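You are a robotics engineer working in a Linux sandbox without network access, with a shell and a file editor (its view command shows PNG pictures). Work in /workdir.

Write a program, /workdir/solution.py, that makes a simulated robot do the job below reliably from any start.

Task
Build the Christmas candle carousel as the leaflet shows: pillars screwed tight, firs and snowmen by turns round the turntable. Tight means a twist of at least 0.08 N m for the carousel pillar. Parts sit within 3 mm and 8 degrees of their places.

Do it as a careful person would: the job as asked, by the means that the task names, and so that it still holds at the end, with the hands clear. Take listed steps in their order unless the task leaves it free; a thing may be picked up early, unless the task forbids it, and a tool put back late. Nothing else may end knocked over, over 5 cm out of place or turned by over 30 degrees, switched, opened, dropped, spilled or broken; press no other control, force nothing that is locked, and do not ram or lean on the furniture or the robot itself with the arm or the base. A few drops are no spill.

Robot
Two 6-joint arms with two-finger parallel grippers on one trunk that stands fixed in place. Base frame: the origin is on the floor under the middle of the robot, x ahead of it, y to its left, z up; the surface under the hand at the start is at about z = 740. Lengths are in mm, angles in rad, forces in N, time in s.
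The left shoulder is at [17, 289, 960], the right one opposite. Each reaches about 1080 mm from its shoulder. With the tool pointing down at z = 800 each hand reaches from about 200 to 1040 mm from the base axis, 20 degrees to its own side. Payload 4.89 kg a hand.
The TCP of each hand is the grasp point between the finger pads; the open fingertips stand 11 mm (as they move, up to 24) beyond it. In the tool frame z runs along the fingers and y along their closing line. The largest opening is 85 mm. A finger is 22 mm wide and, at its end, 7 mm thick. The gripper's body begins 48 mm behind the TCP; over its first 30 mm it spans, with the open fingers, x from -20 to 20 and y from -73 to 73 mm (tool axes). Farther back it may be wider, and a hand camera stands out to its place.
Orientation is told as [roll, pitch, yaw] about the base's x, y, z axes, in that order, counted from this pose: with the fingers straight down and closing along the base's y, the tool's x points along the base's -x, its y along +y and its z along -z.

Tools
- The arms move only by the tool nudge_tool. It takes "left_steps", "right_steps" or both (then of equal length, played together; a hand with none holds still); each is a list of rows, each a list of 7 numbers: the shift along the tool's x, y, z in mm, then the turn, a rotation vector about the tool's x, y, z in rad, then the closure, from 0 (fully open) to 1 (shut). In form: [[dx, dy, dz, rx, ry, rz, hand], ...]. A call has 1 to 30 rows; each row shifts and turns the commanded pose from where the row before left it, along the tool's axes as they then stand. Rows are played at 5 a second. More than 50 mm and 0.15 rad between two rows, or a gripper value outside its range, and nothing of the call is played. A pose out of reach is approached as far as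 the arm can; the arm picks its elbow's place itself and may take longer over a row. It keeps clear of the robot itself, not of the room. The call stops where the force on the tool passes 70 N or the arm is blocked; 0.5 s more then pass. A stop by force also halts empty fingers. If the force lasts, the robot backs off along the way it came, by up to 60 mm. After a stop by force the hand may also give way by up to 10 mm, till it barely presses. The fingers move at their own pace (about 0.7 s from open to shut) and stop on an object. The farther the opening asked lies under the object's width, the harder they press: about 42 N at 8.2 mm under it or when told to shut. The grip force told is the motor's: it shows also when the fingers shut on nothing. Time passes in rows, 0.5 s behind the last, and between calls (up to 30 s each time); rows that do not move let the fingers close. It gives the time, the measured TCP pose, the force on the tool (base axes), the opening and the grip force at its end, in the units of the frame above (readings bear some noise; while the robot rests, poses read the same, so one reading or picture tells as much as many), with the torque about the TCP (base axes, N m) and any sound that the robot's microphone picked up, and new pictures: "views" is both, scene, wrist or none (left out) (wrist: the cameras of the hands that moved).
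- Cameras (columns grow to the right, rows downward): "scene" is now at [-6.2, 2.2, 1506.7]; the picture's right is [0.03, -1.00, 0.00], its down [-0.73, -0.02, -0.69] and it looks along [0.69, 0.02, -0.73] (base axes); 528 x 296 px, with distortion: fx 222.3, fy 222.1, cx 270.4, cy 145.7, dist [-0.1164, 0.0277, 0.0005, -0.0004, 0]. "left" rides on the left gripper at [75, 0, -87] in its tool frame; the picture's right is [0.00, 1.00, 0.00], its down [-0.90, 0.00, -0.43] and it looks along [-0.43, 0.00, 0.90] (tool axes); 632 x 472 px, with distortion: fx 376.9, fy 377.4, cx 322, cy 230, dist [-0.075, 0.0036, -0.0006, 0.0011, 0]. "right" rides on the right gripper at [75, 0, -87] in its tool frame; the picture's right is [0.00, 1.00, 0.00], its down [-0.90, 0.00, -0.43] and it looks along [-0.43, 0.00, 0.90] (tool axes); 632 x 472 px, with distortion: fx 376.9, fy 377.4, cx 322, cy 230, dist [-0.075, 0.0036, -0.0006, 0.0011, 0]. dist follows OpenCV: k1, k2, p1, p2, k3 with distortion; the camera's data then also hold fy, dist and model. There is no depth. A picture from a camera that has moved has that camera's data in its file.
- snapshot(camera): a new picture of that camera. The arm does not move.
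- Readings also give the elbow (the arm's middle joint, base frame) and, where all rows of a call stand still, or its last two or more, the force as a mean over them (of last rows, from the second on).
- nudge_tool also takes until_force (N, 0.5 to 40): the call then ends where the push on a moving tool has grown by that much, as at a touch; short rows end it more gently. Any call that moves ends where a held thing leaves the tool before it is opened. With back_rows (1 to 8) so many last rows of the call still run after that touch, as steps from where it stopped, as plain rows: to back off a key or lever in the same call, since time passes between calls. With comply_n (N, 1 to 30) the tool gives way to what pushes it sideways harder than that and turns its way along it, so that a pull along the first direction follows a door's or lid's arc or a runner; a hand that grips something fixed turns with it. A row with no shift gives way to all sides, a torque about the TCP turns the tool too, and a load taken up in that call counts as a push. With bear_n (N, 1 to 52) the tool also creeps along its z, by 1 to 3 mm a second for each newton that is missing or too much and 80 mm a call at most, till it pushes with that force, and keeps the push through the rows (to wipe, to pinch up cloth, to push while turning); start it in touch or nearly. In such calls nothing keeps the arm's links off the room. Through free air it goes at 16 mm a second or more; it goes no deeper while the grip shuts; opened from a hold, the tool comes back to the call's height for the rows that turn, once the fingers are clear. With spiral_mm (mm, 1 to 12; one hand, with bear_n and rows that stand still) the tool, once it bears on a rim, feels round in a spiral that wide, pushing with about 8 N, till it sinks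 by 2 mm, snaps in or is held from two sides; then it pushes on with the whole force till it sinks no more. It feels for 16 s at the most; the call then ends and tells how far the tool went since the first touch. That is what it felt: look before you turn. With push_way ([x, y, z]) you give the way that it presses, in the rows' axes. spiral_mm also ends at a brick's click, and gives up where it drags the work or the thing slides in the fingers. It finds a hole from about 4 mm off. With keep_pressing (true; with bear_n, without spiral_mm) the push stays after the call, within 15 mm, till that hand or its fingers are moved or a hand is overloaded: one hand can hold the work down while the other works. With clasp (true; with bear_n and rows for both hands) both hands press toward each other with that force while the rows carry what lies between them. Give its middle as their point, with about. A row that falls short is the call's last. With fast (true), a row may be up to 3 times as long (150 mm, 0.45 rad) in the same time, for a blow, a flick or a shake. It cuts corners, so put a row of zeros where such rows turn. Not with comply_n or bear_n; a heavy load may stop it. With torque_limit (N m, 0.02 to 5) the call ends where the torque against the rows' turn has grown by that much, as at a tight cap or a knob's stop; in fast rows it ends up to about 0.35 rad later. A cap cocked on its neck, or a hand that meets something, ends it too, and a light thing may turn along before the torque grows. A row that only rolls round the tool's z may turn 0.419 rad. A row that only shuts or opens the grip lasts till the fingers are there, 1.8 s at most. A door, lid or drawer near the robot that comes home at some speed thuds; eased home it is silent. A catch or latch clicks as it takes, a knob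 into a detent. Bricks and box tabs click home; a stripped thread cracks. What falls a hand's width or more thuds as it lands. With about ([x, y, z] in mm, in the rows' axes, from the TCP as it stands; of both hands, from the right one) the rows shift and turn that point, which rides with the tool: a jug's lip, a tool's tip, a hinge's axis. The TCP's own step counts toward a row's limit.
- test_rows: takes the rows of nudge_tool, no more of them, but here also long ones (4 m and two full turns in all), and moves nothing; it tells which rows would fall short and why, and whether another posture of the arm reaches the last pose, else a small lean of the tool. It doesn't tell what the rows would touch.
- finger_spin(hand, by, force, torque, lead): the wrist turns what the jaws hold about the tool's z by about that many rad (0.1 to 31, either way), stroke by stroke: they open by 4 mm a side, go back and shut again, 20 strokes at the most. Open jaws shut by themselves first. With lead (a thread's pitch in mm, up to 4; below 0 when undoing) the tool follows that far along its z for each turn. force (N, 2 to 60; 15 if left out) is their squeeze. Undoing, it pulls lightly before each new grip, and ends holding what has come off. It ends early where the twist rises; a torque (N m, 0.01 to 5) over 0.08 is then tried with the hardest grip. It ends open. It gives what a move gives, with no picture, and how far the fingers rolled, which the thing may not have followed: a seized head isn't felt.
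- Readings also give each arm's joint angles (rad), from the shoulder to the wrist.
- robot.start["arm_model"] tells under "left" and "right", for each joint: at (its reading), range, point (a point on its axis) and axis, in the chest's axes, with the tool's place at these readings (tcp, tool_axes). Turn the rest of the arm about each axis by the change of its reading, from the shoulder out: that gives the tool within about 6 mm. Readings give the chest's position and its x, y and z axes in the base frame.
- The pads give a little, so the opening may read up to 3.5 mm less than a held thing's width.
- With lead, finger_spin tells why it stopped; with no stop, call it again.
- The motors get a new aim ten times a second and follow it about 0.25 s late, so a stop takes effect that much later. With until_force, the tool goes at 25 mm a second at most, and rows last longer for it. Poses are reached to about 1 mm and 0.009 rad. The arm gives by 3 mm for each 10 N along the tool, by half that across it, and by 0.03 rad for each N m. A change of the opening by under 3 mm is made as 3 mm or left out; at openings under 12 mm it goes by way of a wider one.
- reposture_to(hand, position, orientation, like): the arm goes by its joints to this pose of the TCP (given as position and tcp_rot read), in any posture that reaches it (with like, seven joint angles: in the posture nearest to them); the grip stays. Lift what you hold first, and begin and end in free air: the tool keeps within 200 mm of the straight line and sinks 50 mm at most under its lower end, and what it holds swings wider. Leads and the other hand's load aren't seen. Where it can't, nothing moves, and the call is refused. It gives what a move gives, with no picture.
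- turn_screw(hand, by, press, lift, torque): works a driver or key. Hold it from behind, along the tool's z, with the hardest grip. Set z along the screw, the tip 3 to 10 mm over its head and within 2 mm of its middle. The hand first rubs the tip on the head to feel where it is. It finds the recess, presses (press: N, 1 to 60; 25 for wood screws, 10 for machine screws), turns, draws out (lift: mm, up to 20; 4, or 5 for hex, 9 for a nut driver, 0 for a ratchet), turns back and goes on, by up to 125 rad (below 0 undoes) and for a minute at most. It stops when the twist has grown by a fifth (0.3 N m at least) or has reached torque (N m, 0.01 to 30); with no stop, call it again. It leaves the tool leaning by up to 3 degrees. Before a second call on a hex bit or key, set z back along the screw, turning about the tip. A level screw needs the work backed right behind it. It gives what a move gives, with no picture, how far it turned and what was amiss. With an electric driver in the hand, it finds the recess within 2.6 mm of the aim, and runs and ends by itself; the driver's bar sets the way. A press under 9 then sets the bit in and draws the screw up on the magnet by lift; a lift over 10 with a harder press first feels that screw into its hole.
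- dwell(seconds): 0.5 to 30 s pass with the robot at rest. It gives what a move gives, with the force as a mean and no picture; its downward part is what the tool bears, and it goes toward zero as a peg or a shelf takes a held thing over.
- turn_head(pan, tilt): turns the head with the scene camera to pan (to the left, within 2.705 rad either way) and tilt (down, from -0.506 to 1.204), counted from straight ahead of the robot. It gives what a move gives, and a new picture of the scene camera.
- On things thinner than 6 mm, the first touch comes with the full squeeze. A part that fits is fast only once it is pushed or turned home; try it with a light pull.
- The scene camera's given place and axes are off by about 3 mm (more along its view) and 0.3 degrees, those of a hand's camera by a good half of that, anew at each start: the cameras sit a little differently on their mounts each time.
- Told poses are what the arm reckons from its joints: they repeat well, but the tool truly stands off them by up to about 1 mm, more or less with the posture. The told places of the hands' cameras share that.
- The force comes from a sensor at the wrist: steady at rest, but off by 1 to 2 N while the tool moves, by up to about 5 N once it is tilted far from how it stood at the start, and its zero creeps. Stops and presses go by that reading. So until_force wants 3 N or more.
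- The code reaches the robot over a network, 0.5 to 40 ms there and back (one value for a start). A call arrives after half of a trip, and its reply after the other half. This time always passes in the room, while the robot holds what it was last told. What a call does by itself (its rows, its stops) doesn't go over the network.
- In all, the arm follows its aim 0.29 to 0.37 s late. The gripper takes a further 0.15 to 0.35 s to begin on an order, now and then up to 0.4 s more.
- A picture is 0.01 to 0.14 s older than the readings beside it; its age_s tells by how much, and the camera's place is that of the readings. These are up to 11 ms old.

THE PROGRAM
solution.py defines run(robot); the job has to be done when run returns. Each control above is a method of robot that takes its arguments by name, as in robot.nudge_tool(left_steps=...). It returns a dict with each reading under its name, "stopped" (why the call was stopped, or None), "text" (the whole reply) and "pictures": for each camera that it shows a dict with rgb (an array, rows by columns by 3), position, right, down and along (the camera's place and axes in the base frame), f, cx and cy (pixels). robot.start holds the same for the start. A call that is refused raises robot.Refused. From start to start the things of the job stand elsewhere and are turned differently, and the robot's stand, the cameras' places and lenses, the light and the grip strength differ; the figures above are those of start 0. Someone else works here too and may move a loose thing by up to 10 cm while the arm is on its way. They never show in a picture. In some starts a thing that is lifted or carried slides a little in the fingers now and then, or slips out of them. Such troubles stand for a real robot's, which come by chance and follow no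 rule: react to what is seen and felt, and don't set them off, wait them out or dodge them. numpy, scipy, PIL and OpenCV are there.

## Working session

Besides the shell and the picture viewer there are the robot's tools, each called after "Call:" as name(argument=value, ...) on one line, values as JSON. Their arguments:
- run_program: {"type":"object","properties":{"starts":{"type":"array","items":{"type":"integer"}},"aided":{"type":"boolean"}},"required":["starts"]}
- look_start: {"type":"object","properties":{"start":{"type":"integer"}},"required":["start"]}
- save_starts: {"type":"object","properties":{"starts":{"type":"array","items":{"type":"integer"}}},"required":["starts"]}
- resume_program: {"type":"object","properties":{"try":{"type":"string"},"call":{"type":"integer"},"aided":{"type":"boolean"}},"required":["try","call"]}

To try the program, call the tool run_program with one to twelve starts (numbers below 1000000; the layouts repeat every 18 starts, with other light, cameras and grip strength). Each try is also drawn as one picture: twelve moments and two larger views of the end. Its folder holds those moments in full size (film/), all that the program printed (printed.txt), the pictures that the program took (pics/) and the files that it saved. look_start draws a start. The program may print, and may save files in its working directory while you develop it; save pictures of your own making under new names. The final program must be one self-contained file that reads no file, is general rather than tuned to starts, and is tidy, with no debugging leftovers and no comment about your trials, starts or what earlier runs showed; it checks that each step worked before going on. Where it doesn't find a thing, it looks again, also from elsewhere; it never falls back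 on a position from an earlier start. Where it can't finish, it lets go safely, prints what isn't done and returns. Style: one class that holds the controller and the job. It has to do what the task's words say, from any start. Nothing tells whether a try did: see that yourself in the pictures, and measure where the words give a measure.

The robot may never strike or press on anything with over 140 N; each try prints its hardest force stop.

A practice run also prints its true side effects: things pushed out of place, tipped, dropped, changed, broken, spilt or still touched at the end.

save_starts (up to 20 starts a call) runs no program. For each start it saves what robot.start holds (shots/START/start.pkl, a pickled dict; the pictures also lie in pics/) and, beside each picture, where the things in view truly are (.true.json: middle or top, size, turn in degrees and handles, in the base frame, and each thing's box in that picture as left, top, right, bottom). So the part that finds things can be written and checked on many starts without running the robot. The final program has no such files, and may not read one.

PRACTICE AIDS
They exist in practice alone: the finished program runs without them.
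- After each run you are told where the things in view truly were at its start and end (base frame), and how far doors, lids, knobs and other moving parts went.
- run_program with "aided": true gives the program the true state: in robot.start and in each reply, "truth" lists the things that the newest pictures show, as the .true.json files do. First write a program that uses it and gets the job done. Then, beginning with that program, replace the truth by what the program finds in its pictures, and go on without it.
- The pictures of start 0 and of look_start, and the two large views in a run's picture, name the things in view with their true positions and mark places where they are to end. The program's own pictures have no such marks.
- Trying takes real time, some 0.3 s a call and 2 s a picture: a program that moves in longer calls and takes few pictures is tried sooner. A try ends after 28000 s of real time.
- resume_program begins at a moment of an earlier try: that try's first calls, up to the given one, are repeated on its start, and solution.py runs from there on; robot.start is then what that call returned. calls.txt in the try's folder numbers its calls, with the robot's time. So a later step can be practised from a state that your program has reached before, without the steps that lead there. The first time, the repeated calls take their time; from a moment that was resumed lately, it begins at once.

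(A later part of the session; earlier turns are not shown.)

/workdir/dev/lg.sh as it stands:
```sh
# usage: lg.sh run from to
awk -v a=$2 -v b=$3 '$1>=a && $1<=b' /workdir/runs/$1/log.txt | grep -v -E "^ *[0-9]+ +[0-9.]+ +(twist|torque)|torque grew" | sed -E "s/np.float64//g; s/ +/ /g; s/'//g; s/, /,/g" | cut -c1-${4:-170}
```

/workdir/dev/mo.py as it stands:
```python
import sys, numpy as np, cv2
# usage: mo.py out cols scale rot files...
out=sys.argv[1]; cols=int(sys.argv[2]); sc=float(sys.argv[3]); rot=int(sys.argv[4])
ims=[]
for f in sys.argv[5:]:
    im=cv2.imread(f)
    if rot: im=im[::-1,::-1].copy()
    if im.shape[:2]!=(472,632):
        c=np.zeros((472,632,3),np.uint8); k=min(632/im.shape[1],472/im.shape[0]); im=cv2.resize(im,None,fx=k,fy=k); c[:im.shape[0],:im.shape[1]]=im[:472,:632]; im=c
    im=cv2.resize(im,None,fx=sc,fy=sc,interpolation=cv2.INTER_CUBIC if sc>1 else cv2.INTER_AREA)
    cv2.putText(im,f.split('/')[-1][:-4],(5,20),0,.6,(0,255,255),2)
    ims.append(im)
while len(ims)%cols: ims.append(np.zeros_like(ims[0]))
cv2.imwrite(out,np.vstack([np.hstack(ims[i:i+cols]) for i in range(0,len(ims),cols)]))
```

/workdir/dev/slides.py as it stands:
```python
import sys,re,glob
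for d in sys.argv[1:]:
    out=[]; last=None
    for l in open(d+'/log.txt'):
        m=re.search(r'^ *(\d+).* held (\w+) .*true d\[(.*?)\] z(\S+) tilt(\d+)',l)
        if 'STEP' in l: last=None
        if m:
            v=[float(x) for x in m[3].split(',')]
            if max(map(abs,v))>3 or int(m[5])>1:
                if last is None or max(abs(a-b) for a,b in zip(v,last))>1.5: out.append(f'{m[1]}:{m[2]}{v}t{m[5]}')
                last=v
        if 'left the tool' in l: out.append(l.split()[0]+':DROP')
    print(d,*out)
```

Call:
run_program(starts=[0,19,21,22,23,24,25,26,28,29,30,35], aided=true)

```text
start 0: the program ran to its end; ended at 1006 s after 501 calls; force stops 0; side effects: none; picture: runs/015_start0/film.png
truly, at the start (base frame, mm): carousel base middle [713.0, -68.0, 755.0], turned -105.0 degrees; finial middle [849.0, 279.0, 754.0], turned -177.0 degrees; finial middle [870.0, -87.0, 754.0], turned 179.0 degrees; carousel turntable middle [820.0, -277.0, 835.0], turned 59.0 degrees; wooden fir middle [658.0, -225.0, 768.0], turned 178.0 degrees; wooden snowman middle [540.0, 68.0, 767.0], turned -154.0 degrees; wooden fir middle [639.0, -362.0, 768.0], turned -145.0 degrees; wooden snowman middle [665.0, -312.0, 767.0], turned -125.0 degrees; carousel bridge middle [560.0, -93.0, 746.0], turned -81.0 degrees; fan wheel middle [647.0, 215.0, 760.0], turned -32.0 degrees; short candle middle [612.0, -253.0, 771.0], turned 57.0 degrees; short candle middle [483.0, -312.0, 771.0], turned -29.0 degrees; short candle middle [545.0, -300.0, 775.0], turned -90.0 degrees; short candle middle [566.0, -406.0, 771.0], turned 83.0 degrees; carousel pillar middle [819.0, 122.0, 814.0], turned -89.0 degrees; carousel pillar middle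 [867.0, 177.0, 814.0], turned -54.0 degrees
truly, at the end (base frame, mm): carousel base middle [714.0, -85.0, 755.0], turned -115.0 degrees; finial middle [686.0, -145.0, 910.0], turned 71.0 degrees; finial middle [741.0, -25.0, 910.0], turned -121.0 degrees; carousel turntable middle [714.0, -86.0, 856.0], turned 154.0 degrees; wooden fir middle [743.0, -100.0, 794.0], turned -33.0 degrees; wooden snowman middle [700.0, -115.0, 793.0], turned -75.0 degrees; wooden fir middle [685.0, -72.0, 794.0], turned -122.0 degrees; wooden snowman middle [728.0, -57.0, 793.0], turned 158.0 degrees; carousel bridge middle [714.0, -86.0, 889.0], turned -115.0 degrees; fan wheel middle [714.0, -86.0, 951.0], turned -56.0 degrees; short candle middle [781.0, -60.0, 789.0], turned 93.0 degrees; short candle middle [689.0, -18.0, 789.0], turned -29.0 degrees; short candle middle [739.0, -153.0, 789.0], turned 152.0 degrees; short candle middle [646.0, -110.0, 789.0], turned 98.0 degrees; carousel pillar middle [741.0, -25.0, 833.0], turned -104.0 degrees; carousel pillar middle [686.0, -145.0, 833.0], turned -83.0 degrees
Setback: the fingers did not close on the finial
Setback: the base is not where it was seen
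Setback: the base is not where it was seen
Setback: the fan does not sit in the fingers as it should

start 19: the program ran to its end; ended at 1053 s after 510 calls; force stops 0; side effects: none; picture: runs/015_start19/film.png
truly, at the start (base frame, mm): carousel base middle [821.0, 32.0, 755.0], turned -94.0 degrees; finial middle [681.0, 85.0, 754.0], turned 57.0 degrees; finial middle [854.0, 223.0, 754.0], turned -147.0 degrees; carousel turntable middle [898.0, -163.0, 835.0], turned -79.0 degrees; wooden fir middle [665.0, -53.0, 768.0], turned -138.0 degrees; wooden snowman middle [676.0, 164.0, 767.0], turned 75.0 degrees; wooden fir middle [846.0, -262.0, 768.0], turned 67.0 degrees; wooden snowman middle [668.0, 11.0, 767.0], turned -134.0 degrees; carousel bridge middle [572.0, 28.0, 746.0], turned -115.0 degrees; fan wheel middle [655.0, 409.0, 760.0], turned -15.0 degrees; short candle middle [745.0, -168.0, 771.0], turned -50.0 degrees; short candle middle [586.0, -142.0, 775.0], turned -101.0 degrees; short candle middle [696.0, -101.0, 771.0], turned -143.0 degrees; short candle middle [595.0, -282.0, 771.0], turned 49.0 degrees; carousel pillar middle [798.0, 177.0, 814.0], turned -73.0 degrees; carousel pillar middle [722.0, 252.0, 814.0], turned -83.0 degrees
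truly, at the end (base frame, mm): carousel base middle [822.0, 32.0, 755.0], turned -94.0 degrees; finial middle [817.0, -34.0, 910.0], turned 111.0 degrees; finial middle [826.0, 97.0, 910.0], turned 122.0 degrees; carousel turntable middle [821.0, 31.0, 856.0], turned -4.0 degrees; wooden fir middle [854.0, 29.0, 794.0], turned 68.0 degrees; wooden snowman middle [824.0, 63.0, 793.0], turned -21.0 degrees; wooden fir middle [790.0, 34.0, 794.0], turned 65.0 degrees; wooden snowman middle [819.0, -1.0, 793.0], turned -29.0 degrees; carousel bridge middle [822.0, 32.0, 889.0], turned 86.0 degrees; fan wheel middle [655.0, 409.0, 760.0], turned -15.0 degrees; short candle middle [869.0, -23.0, 789.0], turned -80.0 degrees; short candle middle [774.0, 86.0, 789.0], turned -48.0 degrees; short candle middle [876.0, 79.0, 789.0], turned -98.0 degrees; short candle middle [767.0, -16.0, 789.0], turned 72.0 degrees; carousel pillar middle [826.0, 97.0, 833.0], turned -80.0 degrees; carousel pillar middle [817.0, -34.0, 833.0], turned -104.0 degrees
Setback: the bridge slipped out
Setback: the base is not where it was seen
Setback: the base is not where it was seen
Setback: the base is not where it was seen
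Setback: the base is not where it was seen
FAILED RuntimeError('too many setbacks')

start 21: the program ran to its end; ended at 850 s after 442 calls; force stops 0; side effects: none; picture: runs/015_start21/film.png
truly, at the start (base frame, mm): carousel base middle [689.0, 115.0, 755.0], turned 7.0 degrees; finial middle [627.0, -112.0, 754.0], turned 165.0 degrees; finial middle [858.0, 247.0, 754.0], turned 145.0 degrees; carousel turntable middle [768.0, -133.0, 835.0], turned -171.0 degrees; wooden fir middle [838.0, 71.0, 768.0], turned -119.0 degrees; wooden snowman middle [804.0, -51.0, 767.0], turned 78.0 degrees; wooden fir middle [659.0, -246.0, 768.0], turned 38.0 degrees; wooden snowman middle [509.0, 51.0, 767.0], turned -163.0 degrees; carousel bridge middle [492.0, -117.0, 746.0], turned 88.0 degrees; fan wheel middle [652.0, 332.0, 760.0], turned -98.0 degrees; short candle middle [608.0, -19.0, 771.0], turned 177.0 degrees; short candle middle [601.0, -60.0, 771.0], turned -121.0 degrees; short candle middle [676.0, -82.0, 771.0], turned 109.0 degrees; short candle middle [619.0, -292.0, 771.0], turned -109.0 degrees; carousel pillar middle [859.0, 178.0, 814.0], turned -84.0 degrees; carousel pillar middle [796.0, 275.0, 814.0], turned -114.0 degrees
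truly, at the end (base frame, mm): carousel base middle [688.0, 112.0, 755.0], turned 4.0 degrees; finial middle [627.0, -112.0, 754.0], turned 165.0 degrees; finial middle [858.0, 247.0, 754.0], turned 145.0 degrees; carousel turntable middle [688.0, 112.0, 856.0], turned -86.0 degrees; wooden fir middle [685.0, 144.0, 794.0], turned 145.0 degrees; wooden snowman middle [720.0, 114.0, 793.0], turned -117.0 degrees; wooden fir middle [690.0, 80.0, 794.0], turned 102.0 degrees; wooden snowman middle [656.0, 109.0, 793.0], turned 172.0 degrees; carousel bridge middle [492.0, -117.0, 746.0], turned 88.0 degrees; fan wheel middle [652.0, 332.0, 760.0], turned -98.0 degrees; short candle middle [742.0, 64.0, 789.0], turned -126.0 degrees; short candle middle [640.0, 57.0, 789.0], turned -77.0 degrees; short candle middle [735.0, 166.0, 789.0], turned 27.0 degrees; short candle middle [633.0, 160.0, 789.0], turned -169.0 degrees; carousel pillar middle [753.0, 116.0, 833.0], turned -94.0 degrees; carousel pillar middle [622.0, 108.0, 833.0], turned -130.0 degrees
Setback: the turntable slipped out
Setback: no grip leads the bridge to its place
Setback: no grip leads the bridge to its place
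Setback: no grip leads the bridge to its place
Setback: no grip leads the bridge to its place
FAILED RuntimeError('too many setbacks')

start 22: the program ran to its end; ended at 637 s after 320 calls; force stops 0; side effects: none; picture: runs/015_start22/film.png
truly, at the start (base frame, mm): carousel base middle [713.0, 71.0, 755.0], turned -92.0 degrees; finial middle [817.0, 379.0, 754.0], turned 46.0 degrees; finial middle [830.0, 227.0, 754.0], turned -148.0 degrees; carousel turntable middle [835.0, -167.0, 835.0], turned 176.0 degrees; wooden fir middle [802.0, -79.0, 768.0], turned -152.0 degrees; wooden snowman middle [850.0, -48.0, 767.0], turned 59.0 degrees; wooden fir middle [714.0, -327.0, 768.0], turned -7.0 degrees; wooden snowman middle [498.0, -340.0, 767.0], turned -155.0 degrees; carousel bridge middle [532.0, 68.0, 746.0], turned 60.0 degrees; fan wheel middle [643.0, 335.0, 760.0], turned -109.0 degrees; short candle middle [725.0, -126.0, 771.0], turned 86.0 degrees; short candle middle [497.0, -147.0, 771.0], turned 132.0 degrees; short candle middle [609.0, -269.0, 771.0], turned -70.0 degrees; short candle middle [621.0, -359.0, 771.0], turned -128.0 degrees; carousel pillar middle [859.0, 99.0, 814.0], turned -60.0 degrees; carousel pillar middle [842.0, 165.0, 814.0], turned -89.0 degrees
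truly, at the end (base frame, mm): carousel base middle [713.0, 70.0, 755.0], turned -93.0 degrees; finial middle [817.0, 379.0, 754.0], turned 46.0 degrees; finial middle [830.0, 227.0, 754.0], turned -148.0 degrees; carousel turntable middle [835.0, -167.0, 835.0], turned 176.0 degrees; wooden fir middle [802.0, -79.0, 768.0], turned -152.0 degrees; wooden snowman middle [850.0, -48.0, 767.0], turned 59.0 degrees; wooden fir middle [714.0, -327.0, 768.0], turned -7.0 degrees; wooden snowman middle [498.0, -340.0, 767.0], turned -155.0 degrees; carousel bridge middle [532.0, 68.0, 746.0], turned 60.0 degrees; fan wheel middle [643.0, 335.0, 760.0], turned -109.0 degrees; short candle middle [725.0, -126.0, 771.0], turned 86.0 degrees; short candle middle [497.0, -147.0, 771.0], turned 132.0 degrees; short candle middle [609.0, -269.0, 771.0], turned -70.0 degrees; short candle middle [621.0, -359.0, 771.0], turned -128.0 degrees; carousel pillar middle [653.0, 44.0, 768.0], turned 81.0 degrees; carousel pillar middle [717.0, 136.0, 833.0], turned -82.0 degrees
Setback: the pillar slipped out
Setback: not found: pillar
Setback: not found: pillar
Setback: not found: pillar
Setback: not found: pillar
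FAILED Setback('not found: pillar')

start 23: the program ran to its end; ended at 1008 s after 506 calls; force stops 0; side effects: py fan is still touched; picture: runs/015_start23/film.png
truly, at the start (base frame, mm): carousel base middle [792.0, -11.0, 755.0], turned -89.0 degrees; finial middle [801.0, 118.0, 754.0], turned -178.0 degrees; finial middle [949.0, 168.0, 754.0], turned -151.0 degrees; carousel turntable middle [931.0, -189.0, 835.0], turned -130.0 degrees; wooden fir middle [765.0, -133.0, 768.0], turned -89.0 degrees; wooden snowman middle [716.0, -430.0, 767.0], turned -52.0 degrees; wooden fir middle [776.0, -401.0, 768.0], turned 59.0 degrees; wooden snowman middle [865.0, -297.0, 767.0], turned 9.0 degrees; carousel bridge middle [644.0, -17.0, 746.0], turned -78.0 degrees; fan wheel middle [770.0, 385.0, 760.0], turned 175.0 degrees; short candle middle [730.0, -291.0, 771.0], turned -150.0 degrees; short candle middle [708.0, -209.0, 771.0], turned -44.0 degrees; short candle middle [590.0, -219.0, 771.0], turned 111.0 degrees; short candle middle [786.0, -314.0, 771.0], turned -83.0 degrees; carousel pillar middle [825.0, 229.0, 814.0], turned -91.0 degrees; carousel pillar middle [878.0, 226.0, 814.0], turned -62.0 degrees
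truly, at the end (base frame, mm): carousel base middle [788.0, -12.0, 755.0], turned -92.0 degrees; finial middle [791.0, 54.0, 910.0], turned -154.0 degrees; finial middle [785.0, -78.0, 910.0], turned 123.0 degrees; carousel turntable middle [788.0, -12.0, 856.0], turned -2.0 degrees; wooden fir middle [820.0, -13.0, 794.0], turned 53.0 degrees; wooden snowman middle [789.0, 21.0, 793.0], turned -125.0 degrees; wooden fir middle [756.0, -11.0, 794.0], turned 66.0 degrees; wooden snowman middle [787.0, -44.0, 793.0], turned 109.0 degrees; carousel bridge middle [789.0, -12.0, 889.0], turned -92.0 degrees; fan wheel middle [787.0, -13.0, 994.0], turned 128.0 degrees; short candle middle [837.0, -66.0, 789.0], turned 1.0 degrees; short candle middle [841.0, 37.0, 789.0], turned -164.0 degrees; short candle middle [739.0, 41.0, 789.0], turned 118.0 degrees; short candle middle [735.0, -61.0, 789.0], turned -57.0 degrees; carousel pillar middle [791.0, 54.0, 833.0], turned -100.0 degrees; carousel pillar middle [785.0, -78.0, 833.0], turned -76.0 degrees
Setback: the fan does not sit in the fingers as it should
Setback: the fan slipped out
Setback: the fan slipped out
Setback: the fan does not sit in the fingers as it should
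Setback: the fan does not sit in the fingers as it should
FAILED Setback('the fan does not sit in the fingers as it should')

start 24: the program ran to its end; ended at 924 s after 468 calls; force stops 0; side effects: none; picture: runs/015_start24/film.png
truly, at the start (base frame, mm): carousel base middle [781.0, 50.0, 755.0], turned 178.0 degrees; finial middle [520.0, -90.0, 754.0], turned 76.0 degrees; finial middle [669.0, 306.0, 754.0], turned 59.0 degrees; carousel turntable middle [797.0, -221.0, 835.0], turned -52.0 degrees; wooden fir middle [637.0, -130.0, 768.0], turned 101.0 degrees; wooden snowman middle [481.0, -136.0, 767.0], turned 81.0 degrees; wooden fir middle [650.0, -333.0, 768.0], turned -131.0 degrees; wooden snowman middle [655.0, -11.0, 767.0], turned 160.0 degrees; carousel bridge middle [600.0, 79.0, 746.0], turned -94.0 degrees; fan wheel middle [545.0, 279.0, 760.0], turned 11.0 degrees; short candle middle [574.0, -48.0, 771.0], turned 64.0 degrees; short candle middle [574.0, -175.0, 775.0], turned -91.0 degrees; short candle middle [552.0, -318.0, 771.0], turned -44.0 degrees; short candle middle [495.0, -268.0, 771.0], turned -120.0 degrees; carousel pillar middle [725.0, 220.0, 814.0], turned -87.0 degrees; carousel pillar middle [812.0, 304.0, 814.0], turned -58.0 degrees
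truly, at the end (base frame, mm): carousel base middle [771.0, 41.0, 755.0], turned 171.0 degrees; finial middle [706.0, 52.0, 910.0], turned 115.0 degrees; finial middle [836.0, 31.0, 910.0], turned 47.0 degrees; carousel turntable middle [771.0, 41.0, 856.0], turned 79.0 degrees; wooden fir middle [777.0, 73.0, 794.0], turned -22.0 degrees; wooden fir middle [765.0, 10.0, 794.0], turned -47.0 degrees; carousel bridge middle [771.0, 41.0, 889.0], turned 171.0 degrees; fan wheel middle [771.0, 41.0, 951.0], turned -4.0 degrees; short candle middle [829.0, 84.0, 789.0], turned -32.0 degrees; short candle middle [815.0, -17.0, 789.0], turned -60.0 degrees; short candle middle [713.0, -1.0, 789.0], turned 17.0 degrees; short candle middle [729.0, 99.0, 789.0], turned -142.0 degrees; carousel pillar middle [837.0, 31.0, 833.0], turned -100.0 degrees; carousel pillar middle [706.0, 51.0, 833.0], turned -84.0 degrees
Setback: the base is not where it was seen
Setback: the fan does not sit in the fingers as it should

start 25: the program ran to its end; ended at 862 s after 430 calls; force stops 0; side effects: none; picture: runs/015_start25/film.png
truly, at the start (base frame, mm): carousel base middle [685.0, 2.0, 755.0], turned -87.0 degrees; finial middle [788.0, 150.0, 754.0], turned -128.0 degrees; finial middle [569.0, 137.0, 754.0], turned 42.0 degrees; carousel turntable middle [760.0, -241.0, 835.0], turned 150.0 degrees; wooden fir middle [638.0, -161.0, 768.0], turned 6.0 degrees; wooden snowman middle [817.0, -96.0, 767.0], turned 20.0 degrees; wooden fir middle [609.0, -332.0, 768.0], turned 5.0 degrees; wooden snowman middle [556.0, -119.0, 767.0], turned 101.0 degrees; carousel bridge middle [524.0, -7.0, 746.0], turned -91.0 degrees; fan wheel middle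 [613.0, 277.0, 760.0], turned -72.0 degrees; short candle middle [490.0, -151.0, 771.0], turned -132.0 degrees; short candle middle [650.0, -249.0, 771.0], turned 160.0 degrees; short candle middle [482.0, -292.0, 771.0], turned 87.0 degrees; short candle middle [535.0, -363.0, 771.0], turned -144.0 degrees; carousel pillar middle [743.0, 171.0, 814.0], turned -77.0 degrees; carousel pillar middle [764.0, 241.0, 814.0], turned -63.0 degrees
truly, at the end (base frame, mm): carousel base middle [692.0, -8.0, 755.0], turned -92.0 degrees; finial middle [694.0, 59.0, 910.0], turned 74.0 degrees; finial middle [690.0, -73.0, 910.0], turned 86.0 degrees; carousel turntable middle [692.0, -8.0, 856.0], turned -92.0 degrees; wooden fir middle [724.0, -9.0, 794.0], turned 176.0 degrees; wooden snowman middle [693.0, 24.0, 793.0], turned -82.0 degrees; wooden fir middle [660.0, -7.0, 794.0], turned 15.0 degrees; wooden snowman middle [691.0, -41.0, 793.0], turned 142.0 degrees; carousel bridge middle [692.0, -7.0, 889.0], turned -92.0 degrees; fan wheel middle [692.0, -8.0, 951.0], turned -95.0 degrees; short candle middle [744.0, 41.0, 789.0], turned 122.0 degrees; short candle middle [741.0, -60.0, 789.0], turned -55.0 degrees; short candle middle [639.0, -57.0, 789.0], turned 113.0 degrees; short candle middle [643.0, 45.0, 789.0], turned -148.0 degrees; carousel pillar middle [690.0, -74.0, 833.0], turned -102.0 degrees; carousel pillar middle [694.0, 58.0, 833.0], turned -88.0 degrees
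Setback: the base is not where it was seen

start 26: the program ran to its end; ended at 931 s after 461 calls; force stops 0; side effects: none; picture: runs/015_start26/film.png
truly, at the start (base frame, mm): carousel base middle [881.0, -52.0, 755.0], turned 162.0 degrees; finial middle [698.0, 90.0, 754.0], turned 60.0 degrees; finial middle [593.0, 48.0, 754.0], turned -117.0 degrees; carousel turntable middle [926.0, -241.0, 835.0], turned -87.0 degrees; wooden fir middle [681.0, -151.0, 768.0], turned 92.0 degrees; wooden snowman middle [599.0, -110.0, 767.0], turned 12.0 degrees; wooden fir middle [718.0, -284.0, 768.0], turned -71.0 degrees; wooden snowman middle [931.0, -379.0, 767.0], turned -27.0 degrees; carousel bridge middle [654.0, -57.0, 746.0], turned -1.0 degrees; fan wheel middle [658.0, 228.0, 760.0], turned 90.0 degrees; short candle middle [593.0, -264.0, 771.0], turned -39.0 degrees; short candle middle [659.0, -218.0, 775.0], turned 67.0 degrees; short candle middle [651.0, -298.0, 775.0], turned -96.0 degrees; short candle middle [606.0, -391.0, 771.0], turned 24.0 degrees; carousel pillar middle [792.0, 138.0, 814.0], turned -54.0 degrees; carousel pillar middle [957.0, 181.0, 814.0], turned -84.0 degrees
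truly, at the end (base frame, mm): carousel base middle [878.0, -56.0, 755.0], turned 163.0 degrees; finial middle [941.0, -76.0, 910.0], turned 23.0 degrees; finial middle [815.0, -36.0, 910.0], turned -162.0 degrees; carousel turntable middle [878.0, -56.0, 856.0], turned -18.0 degrees; wooden fir middle [888.0, -25.0, 794.0], turned -58.0 degrees; wooden snowman middle [908.0, -66.0, 793.0], turned 152.0 degrees; wooden fir middle [868.0, -86.0, 794.0], turned -4.0 degrees; wooden snowman middle [848.0, -46.0, 793.0], turned -42.0 degrees; carousel bridge middle [878.0, -56.0, 889.0], turned -18.0 degrees; fan wheel middle [878.0, -56.0, 951.0], turned 67.0 degrees; short candle middle [844.0, 8.0, 789.0], turned -76.0 degrees; short candle middle [942.0, -22.0, 789.0], turned 47.0 degrees; short candle middle [911.0, -120.0, 789.0], turned -96.0 degrees; short candle middle [815.0, -90.0, 789.0], turned 76.0 degrees; carousel pillar middle [815.0, -37.0, 833.0], turned -62.0 degrees; carousel pillar middle [941.0, -76.0, 833.0], turned -105.0 degrees

start 28: the program ran to its end; ended at 646 s after 319 calls; force stops 0; side effects: none; picture: runs/015_start28/film.png
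truly, at the start (base frame, mm): carousel base middle [784.0, 34.0, 755.0], turned -2.0 degrees; finial middle [732.0, 225.0, 754.0], turned 135.0 degrees; finial middle [738.0, 275.0, 754.0], turned 6.0 degrees; carousel turntable middle [819.0, -237.0, 835.0], turned -40.0 degrees; wooden fir middle [651.0, -70.0, 768.0], turned -85.0 degrees; wooden snowman middle [719.0, -248.0, 767.0], turned 39.0 degrees; wooden fir middle [718.0, -149.0, 768.0], turned -84.0 degrees; wooden snowman middle [555.0, -335.0, 767.0], turned 122.0 degrees; carousel bridge middle [560.0, 133.0, 746.0], turned 36.0 degrees; fan wheel middle [557.0, 343.0, 760.0], turned 163.0 degrees; short candle middle [482.0, -58.0, 771.0], turned -165.0 degrees; short candle middle [586.0, -63.0, 771.0], turned -9.0 degrees; short candle middle [654.0, -217.0, 771.0], turned -119.0 degrees; short candle middle [481.0, -219.0, 771.0], turned 86.0 degrees; carousel pillar middle [790.0, 180.0, 814.0], turned -118.0 degrees; carousel pillar middle [801.0, 271.0, 814.0], turned -111.0 degrees
truly, at the end (base frame, mm): carousel base middle [788.0, 40.0, 755.0], turned -10.0 degrees; carousel turntable middle [788.0, 40.0, 856.0], turned 79.0 degrees; wooden fir middle [794.0, 71.0, 794.0], turned 146.0 degrees; wooden snowman middle [819.0, 33.0, 793.0], turned -157.0 degrees; wooden fir middle [781.0, 8.0, 794.0], turned -24.0 degrees; wooden snowman middle [756.0, 46.0, 793.0], turned 112.0 degrees; carousel bridge middle [560.0, 133.0, 746.0], turned 36.0 degrees; fan wheel middle [557.0, 343.0, 760.0], turned 163.0 degrees; short candle middle [482.0, -58.0, 771.0], turned -165.0 degrees; short candle middle [847.0, 81.0, 789.0], turned -56.0 degrees; short candle middle [654.0, -217.0,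 771.0], turned -119.0 degrees; short candle middle [481.0, -219.0, 771.0], turned 86.0 degrees; carousel pillar middle [852.0, 28.0, 833.0], turned -134.0 degrees; carousel pillar middle [723.0, 51.0, 833.0], turned -134.0 degrees; carousel leaflet middle [1017.0, -44.0, 873.0], turned -85.0 degrees; card holder middle [619.0, -197.0, 749.0], turned -84.0 degrees
Setback: there is no free way for the left hand
Setback: there is no free way for the left hand
Setback: there is no free way for the left hand
Setback: there is no free way for the left hand
Setback: there is no free way for the left hand
FAILED Setback('there is no free way for the left hand')

start 29: the program ran to its end; ended at 1037 s after 506 calls; force stops 0; side effects: none; picture: runs/015_start29/film.png
truly, at the start (base frame, mm): carousel base middle [813.0, -48.0, 755.0], turned 167.0 degrees; finial middle [900.0, 170.0, 754.0], turned -20.0 degrees; finial middle [917.0, 126.0, 754.0], turned 92.0 degrees; carousel turntable middle [863.0, -255.0, 835.0], turned 129.0 degrees; wooden fir middle [666.0, -240.0, 768.0], turned 86.0 degrees; wooden snowman middle [739.0, -297.0, 767.0], turned 33.0 degrees; wooden fir middle [756.0, -350.0, 768.0], turned -83.0 degrees; wooden snowman middle [669.0, -118.0, 767.0], turned -17.0 degrees; carousel bridge middle [578.0, -14.0, 746.0], turned 60.0 degrees; fan wheel middle [672.0, 228.0, 760.0], turned -151.0 degrees; short candle middle [615.0, -157.0, 771.0], turned 134.0 degrees; short candle middle [538.0, -252.0, 771.0], turned -99.0 degrees; short candle middle [653.0, -304.0, 771.0], turned -152.0 degrees; short candle middle [722.0, -437.0, 771.0], turned -121.0 degrees; carousel pillar middle [801.0, 91.0, 814.0],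 turned -87.0 degrees; carousel pillar middle [858.0, 106.0, 814.0], turned -71.0 degrees
truly, at the end (base frame, mm): carousel base middle [813.0, -48.0, 755.0], turned 162.0 degrees; finial middle [750.0, -27.0, 910.0], turned -27.0 degrees; finial middle [875.0, -68.0, 910.0], turned 97.0 degrees; carousel turntable middle [813.0, -48.0, 856.0], turned -110.0 degrees; wooden fir middle [824.0, -17.0, 794.0], turned 8.0 degrees; wooden snowman middle [783.0, -37.0, 793.0], turned 17.0 degrees; wooden fir middle [802.0, -78.0, 794.0], turned -11.0 degrees; wooden snowman middle [843.0, -59.0, 793.0], turned 125.0 degrees; carousel bridge middle [812.0, -48.0, 889.0], turned -18.0 degrees; fan wheel middle [813.0, -47.0, 951.0], turned 171.0 degrees; short candle middle [877.0, -15.0, 789.0], turned 89.0 degrees; short candle middle [780.0, 17.0, 789.0], turned -129.0 degrees; short candle middle [845.0, -112.0, 789.0], turned -55.0 degrees; short candle middle [748.0, -80.0, 789.0], turned -61.0 degrees; carousel pillar middle [750.0, -27.0, 833.0], turned -96.0 degrees; carousel pillar middle [875.0, -68.0, 833.0], turned -88.0 degrees
Setback: the turntable slipped out
Setback: the fan does not sit in the fingers as it should

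start 30: the program ran to its end; ended at 830 s after 427 calls; force stops 0; side effects: none; picture: runs/015_start30/film.png
truly, at the start (base frame, mm): carousel base middle [768.0, -32.0, 755.0], turned 96.0 degrees; finial middle [574.0, 67.0, 754.0], turned 55.0 degrees; finial middle [512.0, 97.0, 754.0], turned -166.0 degrees; carousel turntable middle [781.0, -241.0, 835.0], turned 138.0 degrees; wooden fir middle [624.0, -176.0, 768.0], turned -140.0 degrees; wooden snowman middle [667.0, -434.0, 767.0], turned -110.0 degrees; wooden fir middle [660.0, -322.0, 768.0], turned 168.0 degrees; wooden snowman middle [653.0, -275.0, 767.0], turned -47.0 degrees; carousel bridge middle [589.0, -55.0, 746.0], turned -123.0 degrees; fan wheel middle [657.0, 208.0, 760.0], turned -162.0 degrees; short candle middle [576.0, -168.0, 771.0], turned 89.0 degrees; short candle middle [557.0, -283.0, 775.0], turned -96.0 degrees; short candle middle [499.0, -202.0, 771.0], turned 161.0 degrees; short candle middle [524.0, -429.0, 771.0], turned -158.0 degrees; carousel pillar middle [810.0, 104.0, 814.0], turned -114.0 degrees; carousel pillar middle [866.0, 178.0, 814.0], turned -111.0 degrees
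truly, at the end (base frame, mm): carousel base middle [767.0, -36.0, 755.0], turned 92.0 degrees; finial middle [769.0, -102.0, 910.0], turned 116.0 degrees; finial middle [766.0, 30.0, 910.0], turned -114.0 degrees; carousel turntable middle [767.0, -36.0, 856.0], turned -86.0 degrees; wooden fir middle [799.0, -34.0, 794.0], turned 56.0 degrees; wooden snowman middle [765.0, -4.0, 793.0], turned -177.0 degrees; wooden fir middle [735.0, -38.0, 794.0], turned 180.0 degrees; wooden snowman middle [770.0, -68.0, 793.0], turned 83.0 degrees; carousel bridge middle [768.0, -36.0, 889.0], turned -88.0 degrees; fan wheel middle [767.0, -36.0, 951.0], turned 176.0 degrees; short candle middle [819.0, -85.0, 789.0], turned 58.0 degrees; short candle middle [718.0, -89.0, 789.0], turned -140.0 degrees; short candle middle [816.0, 16.0, 789.0], turned 177.0 degrees; short candle middle [715.0, 14.0, 789.0], turned -151.0 degrees; carousel pillar middle [769.0, -102.0, 833.0], turned -133.0 degrees; carousel pillar middle [765.0, 30.0, 833.0], turned -126.0 degrees
Setback: the base is not where it was seen

start 35: the program ran to its end; ended at 8 s after 7 calls; force stops 0; side effects: none; picture: runs/015_start35/film.png
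truly, at the start (base frame, mm): carousel base middle [870.0, 59.0, 755.0], turned -97.0 degrees; finial middle [1024.0, -43.0, 754.0], turned -127.0 degrees; finial middle [728.0, 125.0, 754.0], turned -36.0 degrees; carousel turntable middle [915.0, -140.0, 835.0], turned -90.0 degrees; wooden fir middle [814.0, -98.0, 768.0], turned 126.0 degrees; wooden snowman middle [797.0, -224.0, 767.0], turned -118.0 degrees; wooden fir middle [890.0, -234.0, 768.0], turned 149.0 degrees; wooden snowman middle [1025.0, -122.0, 767.0], turned 79.0 degrees; carousel bridge middle [648.0, 55.0, 746.0], turned -80.0 degrees; fan wheel middle [749.0, 348.0, 760.0], turned 63.0 degrees; short candle middle [751.0, -70.0, 771.0], turned 51.0 degrees; short candle middle [664.0, -77.0, 771.0], turned 161.0 degrees; short candle middle [794.0, -268.0, 771.0], turned 108.0 degrees; short candle middle [746.0, -237.0, 771.0], turned 19.0 degrees; carousel pillar middle [835.0, 198.0, 814.0], turned -110.0 degrees; carousel pillar middle [962.0, 209.0, 814.0], turned -97.0 degrees
truly, at the end (base frame, mm): carousel base middle [870.0, 59.0, 755.0], turned -97.0 degrees; finial middle [1024.0, -43.0, 754.0], turned -127.0 degrees; finial middle [728.0, 125.0, 754.0], turned -36.0 degrees; carousel turntable middle [915.0, -140.0, 835.0], turned -90.0 degrees; wooden fir middle [814.0, -98.0, 768.0], turned 126.0 degrees; wooden snowman middle [797.0, -224.0, 767.0], turned -118.0 degrees; wooden fir middle [890.0, -234.0, 768.0], turned 149.0 degrees; carousel bridge middle [648.0, 55.0, 746.0], turned -80.0 degrees; fan wheel middle [749.0, 348.0, 760.0], turned 63.0 degrees; short candle middle [751.0, -70.0, 771.0], turned 51.0 degrees; short candle middle [664.0, -77.0, 771.0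], turned 161.0 degrees; short candle middle [794.0, -268.0, 771.0], turned 108.0 degrees; short candle middle [746.0, -237.0, 771.0], turned 19.0 degrees; carousel pillar middle [835.0, 198.0, 814.0], turned -110.0 degrees; carousel pillar middle [962.0, 209.0, 814.0], turned -97.0 degrees
FAILED Setback('the table is not in sight')
```

```bash
cd /workdir && for s in 0 19 21 22 23 24 25 26 28 29 30; do echo "== $s"; grep -B2 -E "SETBACK" runs/015_start$s/log.txt | sed -E "s/np.float64//g; s/ +/ /g; s/'//g; s/, /,/g" | cut -c1-190 | head -18; done
```

```text
== 0
 367 755.6 sight finial [848.0,279.1,740.0] moved [-2.0,-0.9,0.0] {out: 0.87} true d[1.0,-0.1,-0.4] z740.0 tilt0 yaw-177.0
 369 760.3 settle 0 [0.4,-0.4,-0.7]
 371 763.0 SETBACK the fingers did not close on the finial
--
 408 841.8 plan fan [650.0,212.5,740.0] (left,0.2,0,23.6,[-0.13,-0.52]) 0.06
 411 846.9 base [711.9,-86.6,740.0] 65.32 moved [0.0,0.0,0.0] 0.0 {cup: 0.28,shown: 102}
 411 846.9 SETBACK the base is not where it was seen
--
 428 872.2 plan fan [650.0,212.5,740.0] (right,0.2,0,23.7,[0.65,0.26]) 0.11
 430 876.0 base [711.0,-90.0,740.0] 63.6 moved [0.0,0.0,0.0] 0.0 {cup: 0.33,shown: 58}
 430 876.0 SETBACK the base is not where it was seen
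--
 455 917.1 settle 0 [0.0,0.2,-0.3]
 458 920.3 held fan d [0.0,0.0,0.0] w 22.0 {out: 0.17} true d[-0.1,0.3,0.2] z778.0 tilt0 yaw-32.0
 458 920.3 SETBACK the fan does not sit in the fingers as it should
== 19
 333 694.0 settle 0 [0.3,0.1,-1.1]
 335 695.3 !! [stopped in row 5 (left hand): the held thing left the tool; the commanded pose is now the measured one] bridge from [573.0,29.0,740.0] at [559.9,1.5,803.3]
 335 696.6 SETBACK the bridge slipped out
--
 366 757.7 held bridge d [0.4,-0.8,-0.3] w 24.0 {out: 0.75} true d[0.3,2.9,0.6] z974.0 tilt0 yaw86.0
 366 757.7 base [820.5,30.0,740.0] 85.94 moved [0.0,0.0,0.0] 0.0 {cup: 0.34,shown: 113}
 366 757.7 SETBACK the base is not where it was seen
--
 445 934.4 plan fan [657.5,410.0,740.0] (left,0.2,0,23.7,[0.26,-0.26]) 0.08
 449 945.3 base [820.1,30.5,740.0] 85.94 moved [0.0,0.0,0.0] 0.0 {cup: 0.3,shown: 101}
 449 945.3 SETBACK the base is not where it was seen
--
 467 972.9 plan fan [657.5,407.5,740.0] (left,0.2,0,23.7,[0.26,-0.26]) 0.08
 470 982.4 base [818.5,32.5,740.0] 84.22 moved [0.0,0.0,0.0] 0.0 {cup: 0.24,shown: 97}
 470 982.4 SETBACK the base is not where it was seen
--
 487 1008.1 plan fan [657.5,410.0,740.0] (left,0.2,0,23.7,[0.26,-0.26]) 0.07
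 490 1017.5 base [822.5,32.5,740.0] 82.51 moved [0.0,0.0,0.0] 0.0 {cup: 0.2,shown: 87}
== 21
 148 306.7 settle 1 [-0.0,-0.3,-0.9]
 150 308.0 !! [stopped in row 5 (right hand): the held thing left the tool; the commanded pose is now the measured one] turntable from [768.1,-132.7,740.0] at [768.2,-132.1,955.7]
 150 309.7 SETBACK the turntable slipped out
--
 368 719.2 plan bridge [535.0,387.5,740.0] (left,0,-30,21.1,[1.57,0.06]) 0.19
 368 719.2 plan bridge [492.5,-115.0,740.0] None 0.13
 368 719.2 SETBACK no grip leads the bridge to its place
--
 388 754.3 plan bridge [512.5,287.5,740.0] (right,0,30,21.1,[1.57,0.06]) 0.2
 388 754.3 plan bridge [492.5,-115.0,740.0] None 0.12
 388 754.3 SETBACK no grip leads the bridge to its place
--
 406 786.2 plan bridge [522.5,330.0,740.0] (right,0,30,21.1,[1.51,0.06]) 0.18
 406 786.2 plan bridge [492.5,-115.0,740.0] None 0.13
 406 786.2 SETBACK no grip leads the bridge to its place
--
 424 818.2 plan bridge [520.0,332.5,740.0] (right,0,30,21.0,[1.57,0.06]) 0.19
 424 818.2 plan bridge [492.5,-115.0,740.0] None 0.12
== 22
 103 208.8 held pillar d [-0.0,-0.3,-0.1] w 23.7 {out: 0.83} true d[-0.3,2.0,0.0] z777.0 tilt1 yaw-60.0
 104 208.8 !! [stopped in row 13 (left hand): the held thing left the tool; the commanded pose is now the measured one] pillar from [859.3,97.0,740.0] at [709.2,2.4,944.7]
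 104 212.4 SETBACK the pillar slipped out
== 23
 404 826.3 held fan d [0.0,-0.5,0.4] w 21.6 {out: 0.65} true d[-2.2,0.2,0.0] z778.0 tilt0 yaw175.0
 406 832.6 held fan d [-0.2,-0.5,0.4] w 21.6 {out: 0.17} true d[-1.9,1.0,-0.4] z973.0 tilt0 yaw144.0
 406 832.6 SETBACK the fan does not sit in the fingers as it should
--
 439 889.0 held fan d [-0.1,-0.3,-0.3] w 22.0 {out: 0.51} true d[-2.4,0.2,-0.1] z778.0 tilt0 yaw141.0
 440 889.0 !! [heard: thud,stopped in row 16 (left hand): the held thing left the tool; the commanded pose is now the measured one] fan from [756.6,385.2,740.0] at [767.0,214.7,1041.2]
 440 893.0 SETBACK the fan slipped out
--
 469 940.9 held fan d [-0.1,-0.1,-0.1] w 22.0 {out: 0.71} true d[-1.8,-0.1,0.0] z778.0 tilt0 yaw158.0
 471 946.3 held fan d [-0.1,-0.0,-0.1] w 22.0 {out: 0.17} true d[-1.6,0.3,0.5] z975.0 tilt0 yaw136.0
 471 946.3 SETBACK the fan does not sit in the fingers as it should
--
 504 1002.4 held fan d [0.1,-0.1,0.4] w 21.6 {out: 0.31} true d[-0.8,-0.9,0.2] z777.0 tilt1 yaw143.0
 506 1007.6 held fan d [0.1,-0.1,0.4] w 21.6 {out: 0.14} true d[-0.7,-0.5,-0.6] z973.0 tilt1 yaw128.0
 506 1007.6 SETBACK the fan does not sit in the fingers as it should
== 24
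 393 795.4 plan fan [547.5,277.5,740.0] (left,0.2,0,23.7,[0.0,-0.26]) 0.14
 396 799.5 base [770.3,39.1,740.0] 170.79 moved [0.0,0.0,0.0] 0.0 {cup: 0.25,shown: 114}
 396 799.5 SETBACK the base is not where it was seen
--
 422 844.1 settle 0 [0.2,-0.1,-0.3]
 425 847.2 held fan d [0.0,0.0,0.0] w 21.7 {out: 0.12} true d[-0.6,0.1,-0.2] z778.0 tilt0 yaw11.0
 425 847.2 SETBACK the fan does not sit in the fingers as it should
== 25
 371 747.2 held finial d [0.8,-0.3,-0.1] w 19.5 {out: 0.7} true d[-1.6,1.0,0.4] z931.0 tilt1 yaw150.0
 371 747.2 base [686.5,-2.4,740.0] 91.29 moved [0.0,0.0,0.0] 0.0 {cup: 0.03,shown: 59}
 371 747.2 SETBACK the base is not where it was seen
== 26
== 28
 317 638.6 STEP mount_part candle
 317 638.6 plan candle [655.0,-217.5,740.0] (right,0.1,0,22.0,[0.13,1.83]) 1.03
 318 640.6 SETBACK there is no free way for the left hand
== 29
 176 399.0 settle 1 [0.2,0.1,0.3]
 178 400.5 !! [stopped in row 5 (right hand): the held thing left the tool; the commanded pose is now the measured one] turntable from [862.8,-255.5,740.0] at [862.7,-255.5,954.7]
 178 402.4 SETBACK the turntable slipped out
--
 461 942.7 held fan d [-0.1,-0.2,0.1] w 21.8 {out: 0.67} true d[-0.0,0.5,-0.1] z779.0 tilt0 yaw-151.0
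 463 948.4 held fan d [-0.2,-0.2,0.1] w 21.8 {out: 0.2} true d[0.7,-0.1,0.3] z975.0 tilt0 yaw-166.0
 463 948.4 SETBACK the fan does not sit in the fingers as it should
== 30
 387 756.8 plan fan [657.5,205.0,740.0] (right,0.2,0,23.7,[0.65,0.39]) 0.21
 390 761.9 base [766.4,-37.8,740.0] 90.0 moved [0.0,0.0,0.0] 0.0 {cup: 0.34,shown: 103}
 390 761.9 SETBACK the base is not where it was seen
```

```bash
cd /workdir && python3 dev/slides.py runs/015_start* | cut -c1-400; grep -h "left the tool" runs/015_start*/log.txt | cut -c1-250
```

```text
runs/015_start0 283:candle[2.3, 4.1, 5.9]t0 286:candle[4.0, -3.3, 8.7]t0
runs/015_start19 303:candle[-0.9, 5.0, 7.5]t0 305:candle[-3.9, 1.6, 6.2]t0 335:DROP 399:bridge[-0.1, 3.3, 0.7]t0
runs/015_start21 150:DROP
runs/015_start22 104:DROP
runs/015_start23 300:candle[1.3, -0.9, 3.2]t0 407:DROP 440:DROP
runs/015_start24 298:candle[-2.4, -3.5, 5.6]t0 300:candle[0.9, -3.2, 5.6]t0 336:candle[-1.0, -1.2, 3.6]t0
runs/015_start25 283:candle[-3.2, 1.5, 0.4]t1 286:candle[1.4, 1.6, 4.3]t1
runs/015_start26 323:candle[-3.3, 5.1, 4.1]t0 325:candle[-1.0, 6.0, 4.6]t1 343:candle[-0.7, -5.0, 3.4]t0 345:candle[-1.1, -5.5, 5.2]t1
runs/015_start28
runs/015_start29 178:DROP 266:fir[-0.7, -1.9, -0.1]t2
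runs/015_start30 310:candle[0.2, -3.1, 6.3]t0 312:candle[-2.6, -1.9, 8.3]t0
runs/015_start35
 335  695.3    !! ['stopped in row 5 (left hand): the held thing left the tool; the commanded pose is now the measured one'] bridge from [573.0, 29.0, 740.0] at [559.9, 1.5, 803.3]
 150  308.0    !! ['stopped in row 5 (right hand): the held thing left the tool; the commanded pose is now the measured one'] turntable from [768.1, -132.7, 740.0] at [768.2, -132.1, 955.7]
 104  208.8    !! ['stopped in row 13 (left hand): the held thing left the tool; the commanded pose is now the measured one'] pillar from [859.3, 97.0, 740.0] at [709.2, 2.4, 944.7]
 407  832.6  !! ['heard: thud', 'stopped in row 18 (left hand): the held thing left the tool; the commanded pose is now the measured one'] fan from [771.6, 385.3, 740.0] at [748.1, 439.9, 1041.9]
 440  889.0    !! ['heard: thud', 'stopped in row 16 (left hand): the held thing left the tool; the commanded pose is now the measured one'] fan from [756.6, 385.2, 740.0] at [767.0, 214.7, 1041.2]
 178  400.5    !! ['stopped in row 5 (right hand): the held thing left the tool; the commanded pose is now the measured one'] turntable from [862.8, -255.5, 740.0] at [862.7, -255.5, 954.7]
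```

```bash
cd /workdir && ls runs/015_start35/pics && python3 dev/mo.py /tmp/a.png 3 0.8 0 runs/015_start35/pics/0*scene.png && tail -5 runs/015_start28/log.txt | cut -c1-200; sh dev/lg.sh 015_start28 295 320
```

```text
000_left.json
000_left.png
000_right.json
000_right.png
000_scene.json
000_scene.png
004_scene.json
004_scene.png
005_scene.json
005_scene.png
006_scene.json
006_scene.png
007_scene.json
007_scene.png
008_scene.json
008_scene.png
  File "solution.py", line 655, in move_clear
    raise Setback('there is no free way for the %s hand' % hand)
<run_path>.Setback: there is no free way for the left hand

 319  645.9  END
 295 593.4 sink fir 25.09 seat 26 entry 33
 298 596.3 STEP mount_part candle
 298 596.3 plan candle [587.5,-62.5,740.0] (left,0.5,0,12.8,[-0.52,-1.18]) 2.01
 302 608.7 sight candle [589.7,-63.8,740.0] moved [2.2,-1.3,0.0] {out: 0.87} true d[-3.7,0.8,0.2] z740.0 tilt0 yaw-9.0
 305 613.8 settle 1 [-0.1,-0.3,0.3]
 308 616.7 held candle d [0.3,0.7,0.6] w 16.1 {out: 0.88} true d[-2.9,0.6,-0.5] z778.0 tilt1 yaw-9.0
 310 626.4 held candle d [1.2,0.3,-1.0] w 15.7 {out: 0.74} true d[-3.0,2.4,1.4] z794.0 tilt0 yaw-56.0
 310 626.4 base [790.0,39.5,740.2] 169.57 moved [2.1,-0.2,0.3] 0.22 {cup: 0.66,shown: 99}
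 312 629.3 settle 1 [-0.1,0.2,0.3]
 313 632.4 sink candle 28.19 seat 18 entry 31
 314 632.4 !! [the left tool went since the first touch: [0.0,0.1,-10.9],stopped in row 2 (left hand): it sank and bears again,or is held from two sides; the commanded po
 314 635.7 feel candle 16.89 [-0.4,0.1,-11.3]
 317 638.6 STEP mount_part candle
 317 638.6 plan candle [655.0,-217.5,740.0] (right,0.1,0,22.0,[0.13,1.83]) 1.03
 318 640.6 SETBACK there is no free way for the left hand
 319 645.9 FAILED ^^^^^^^^^^^
 319 645.9 END
```

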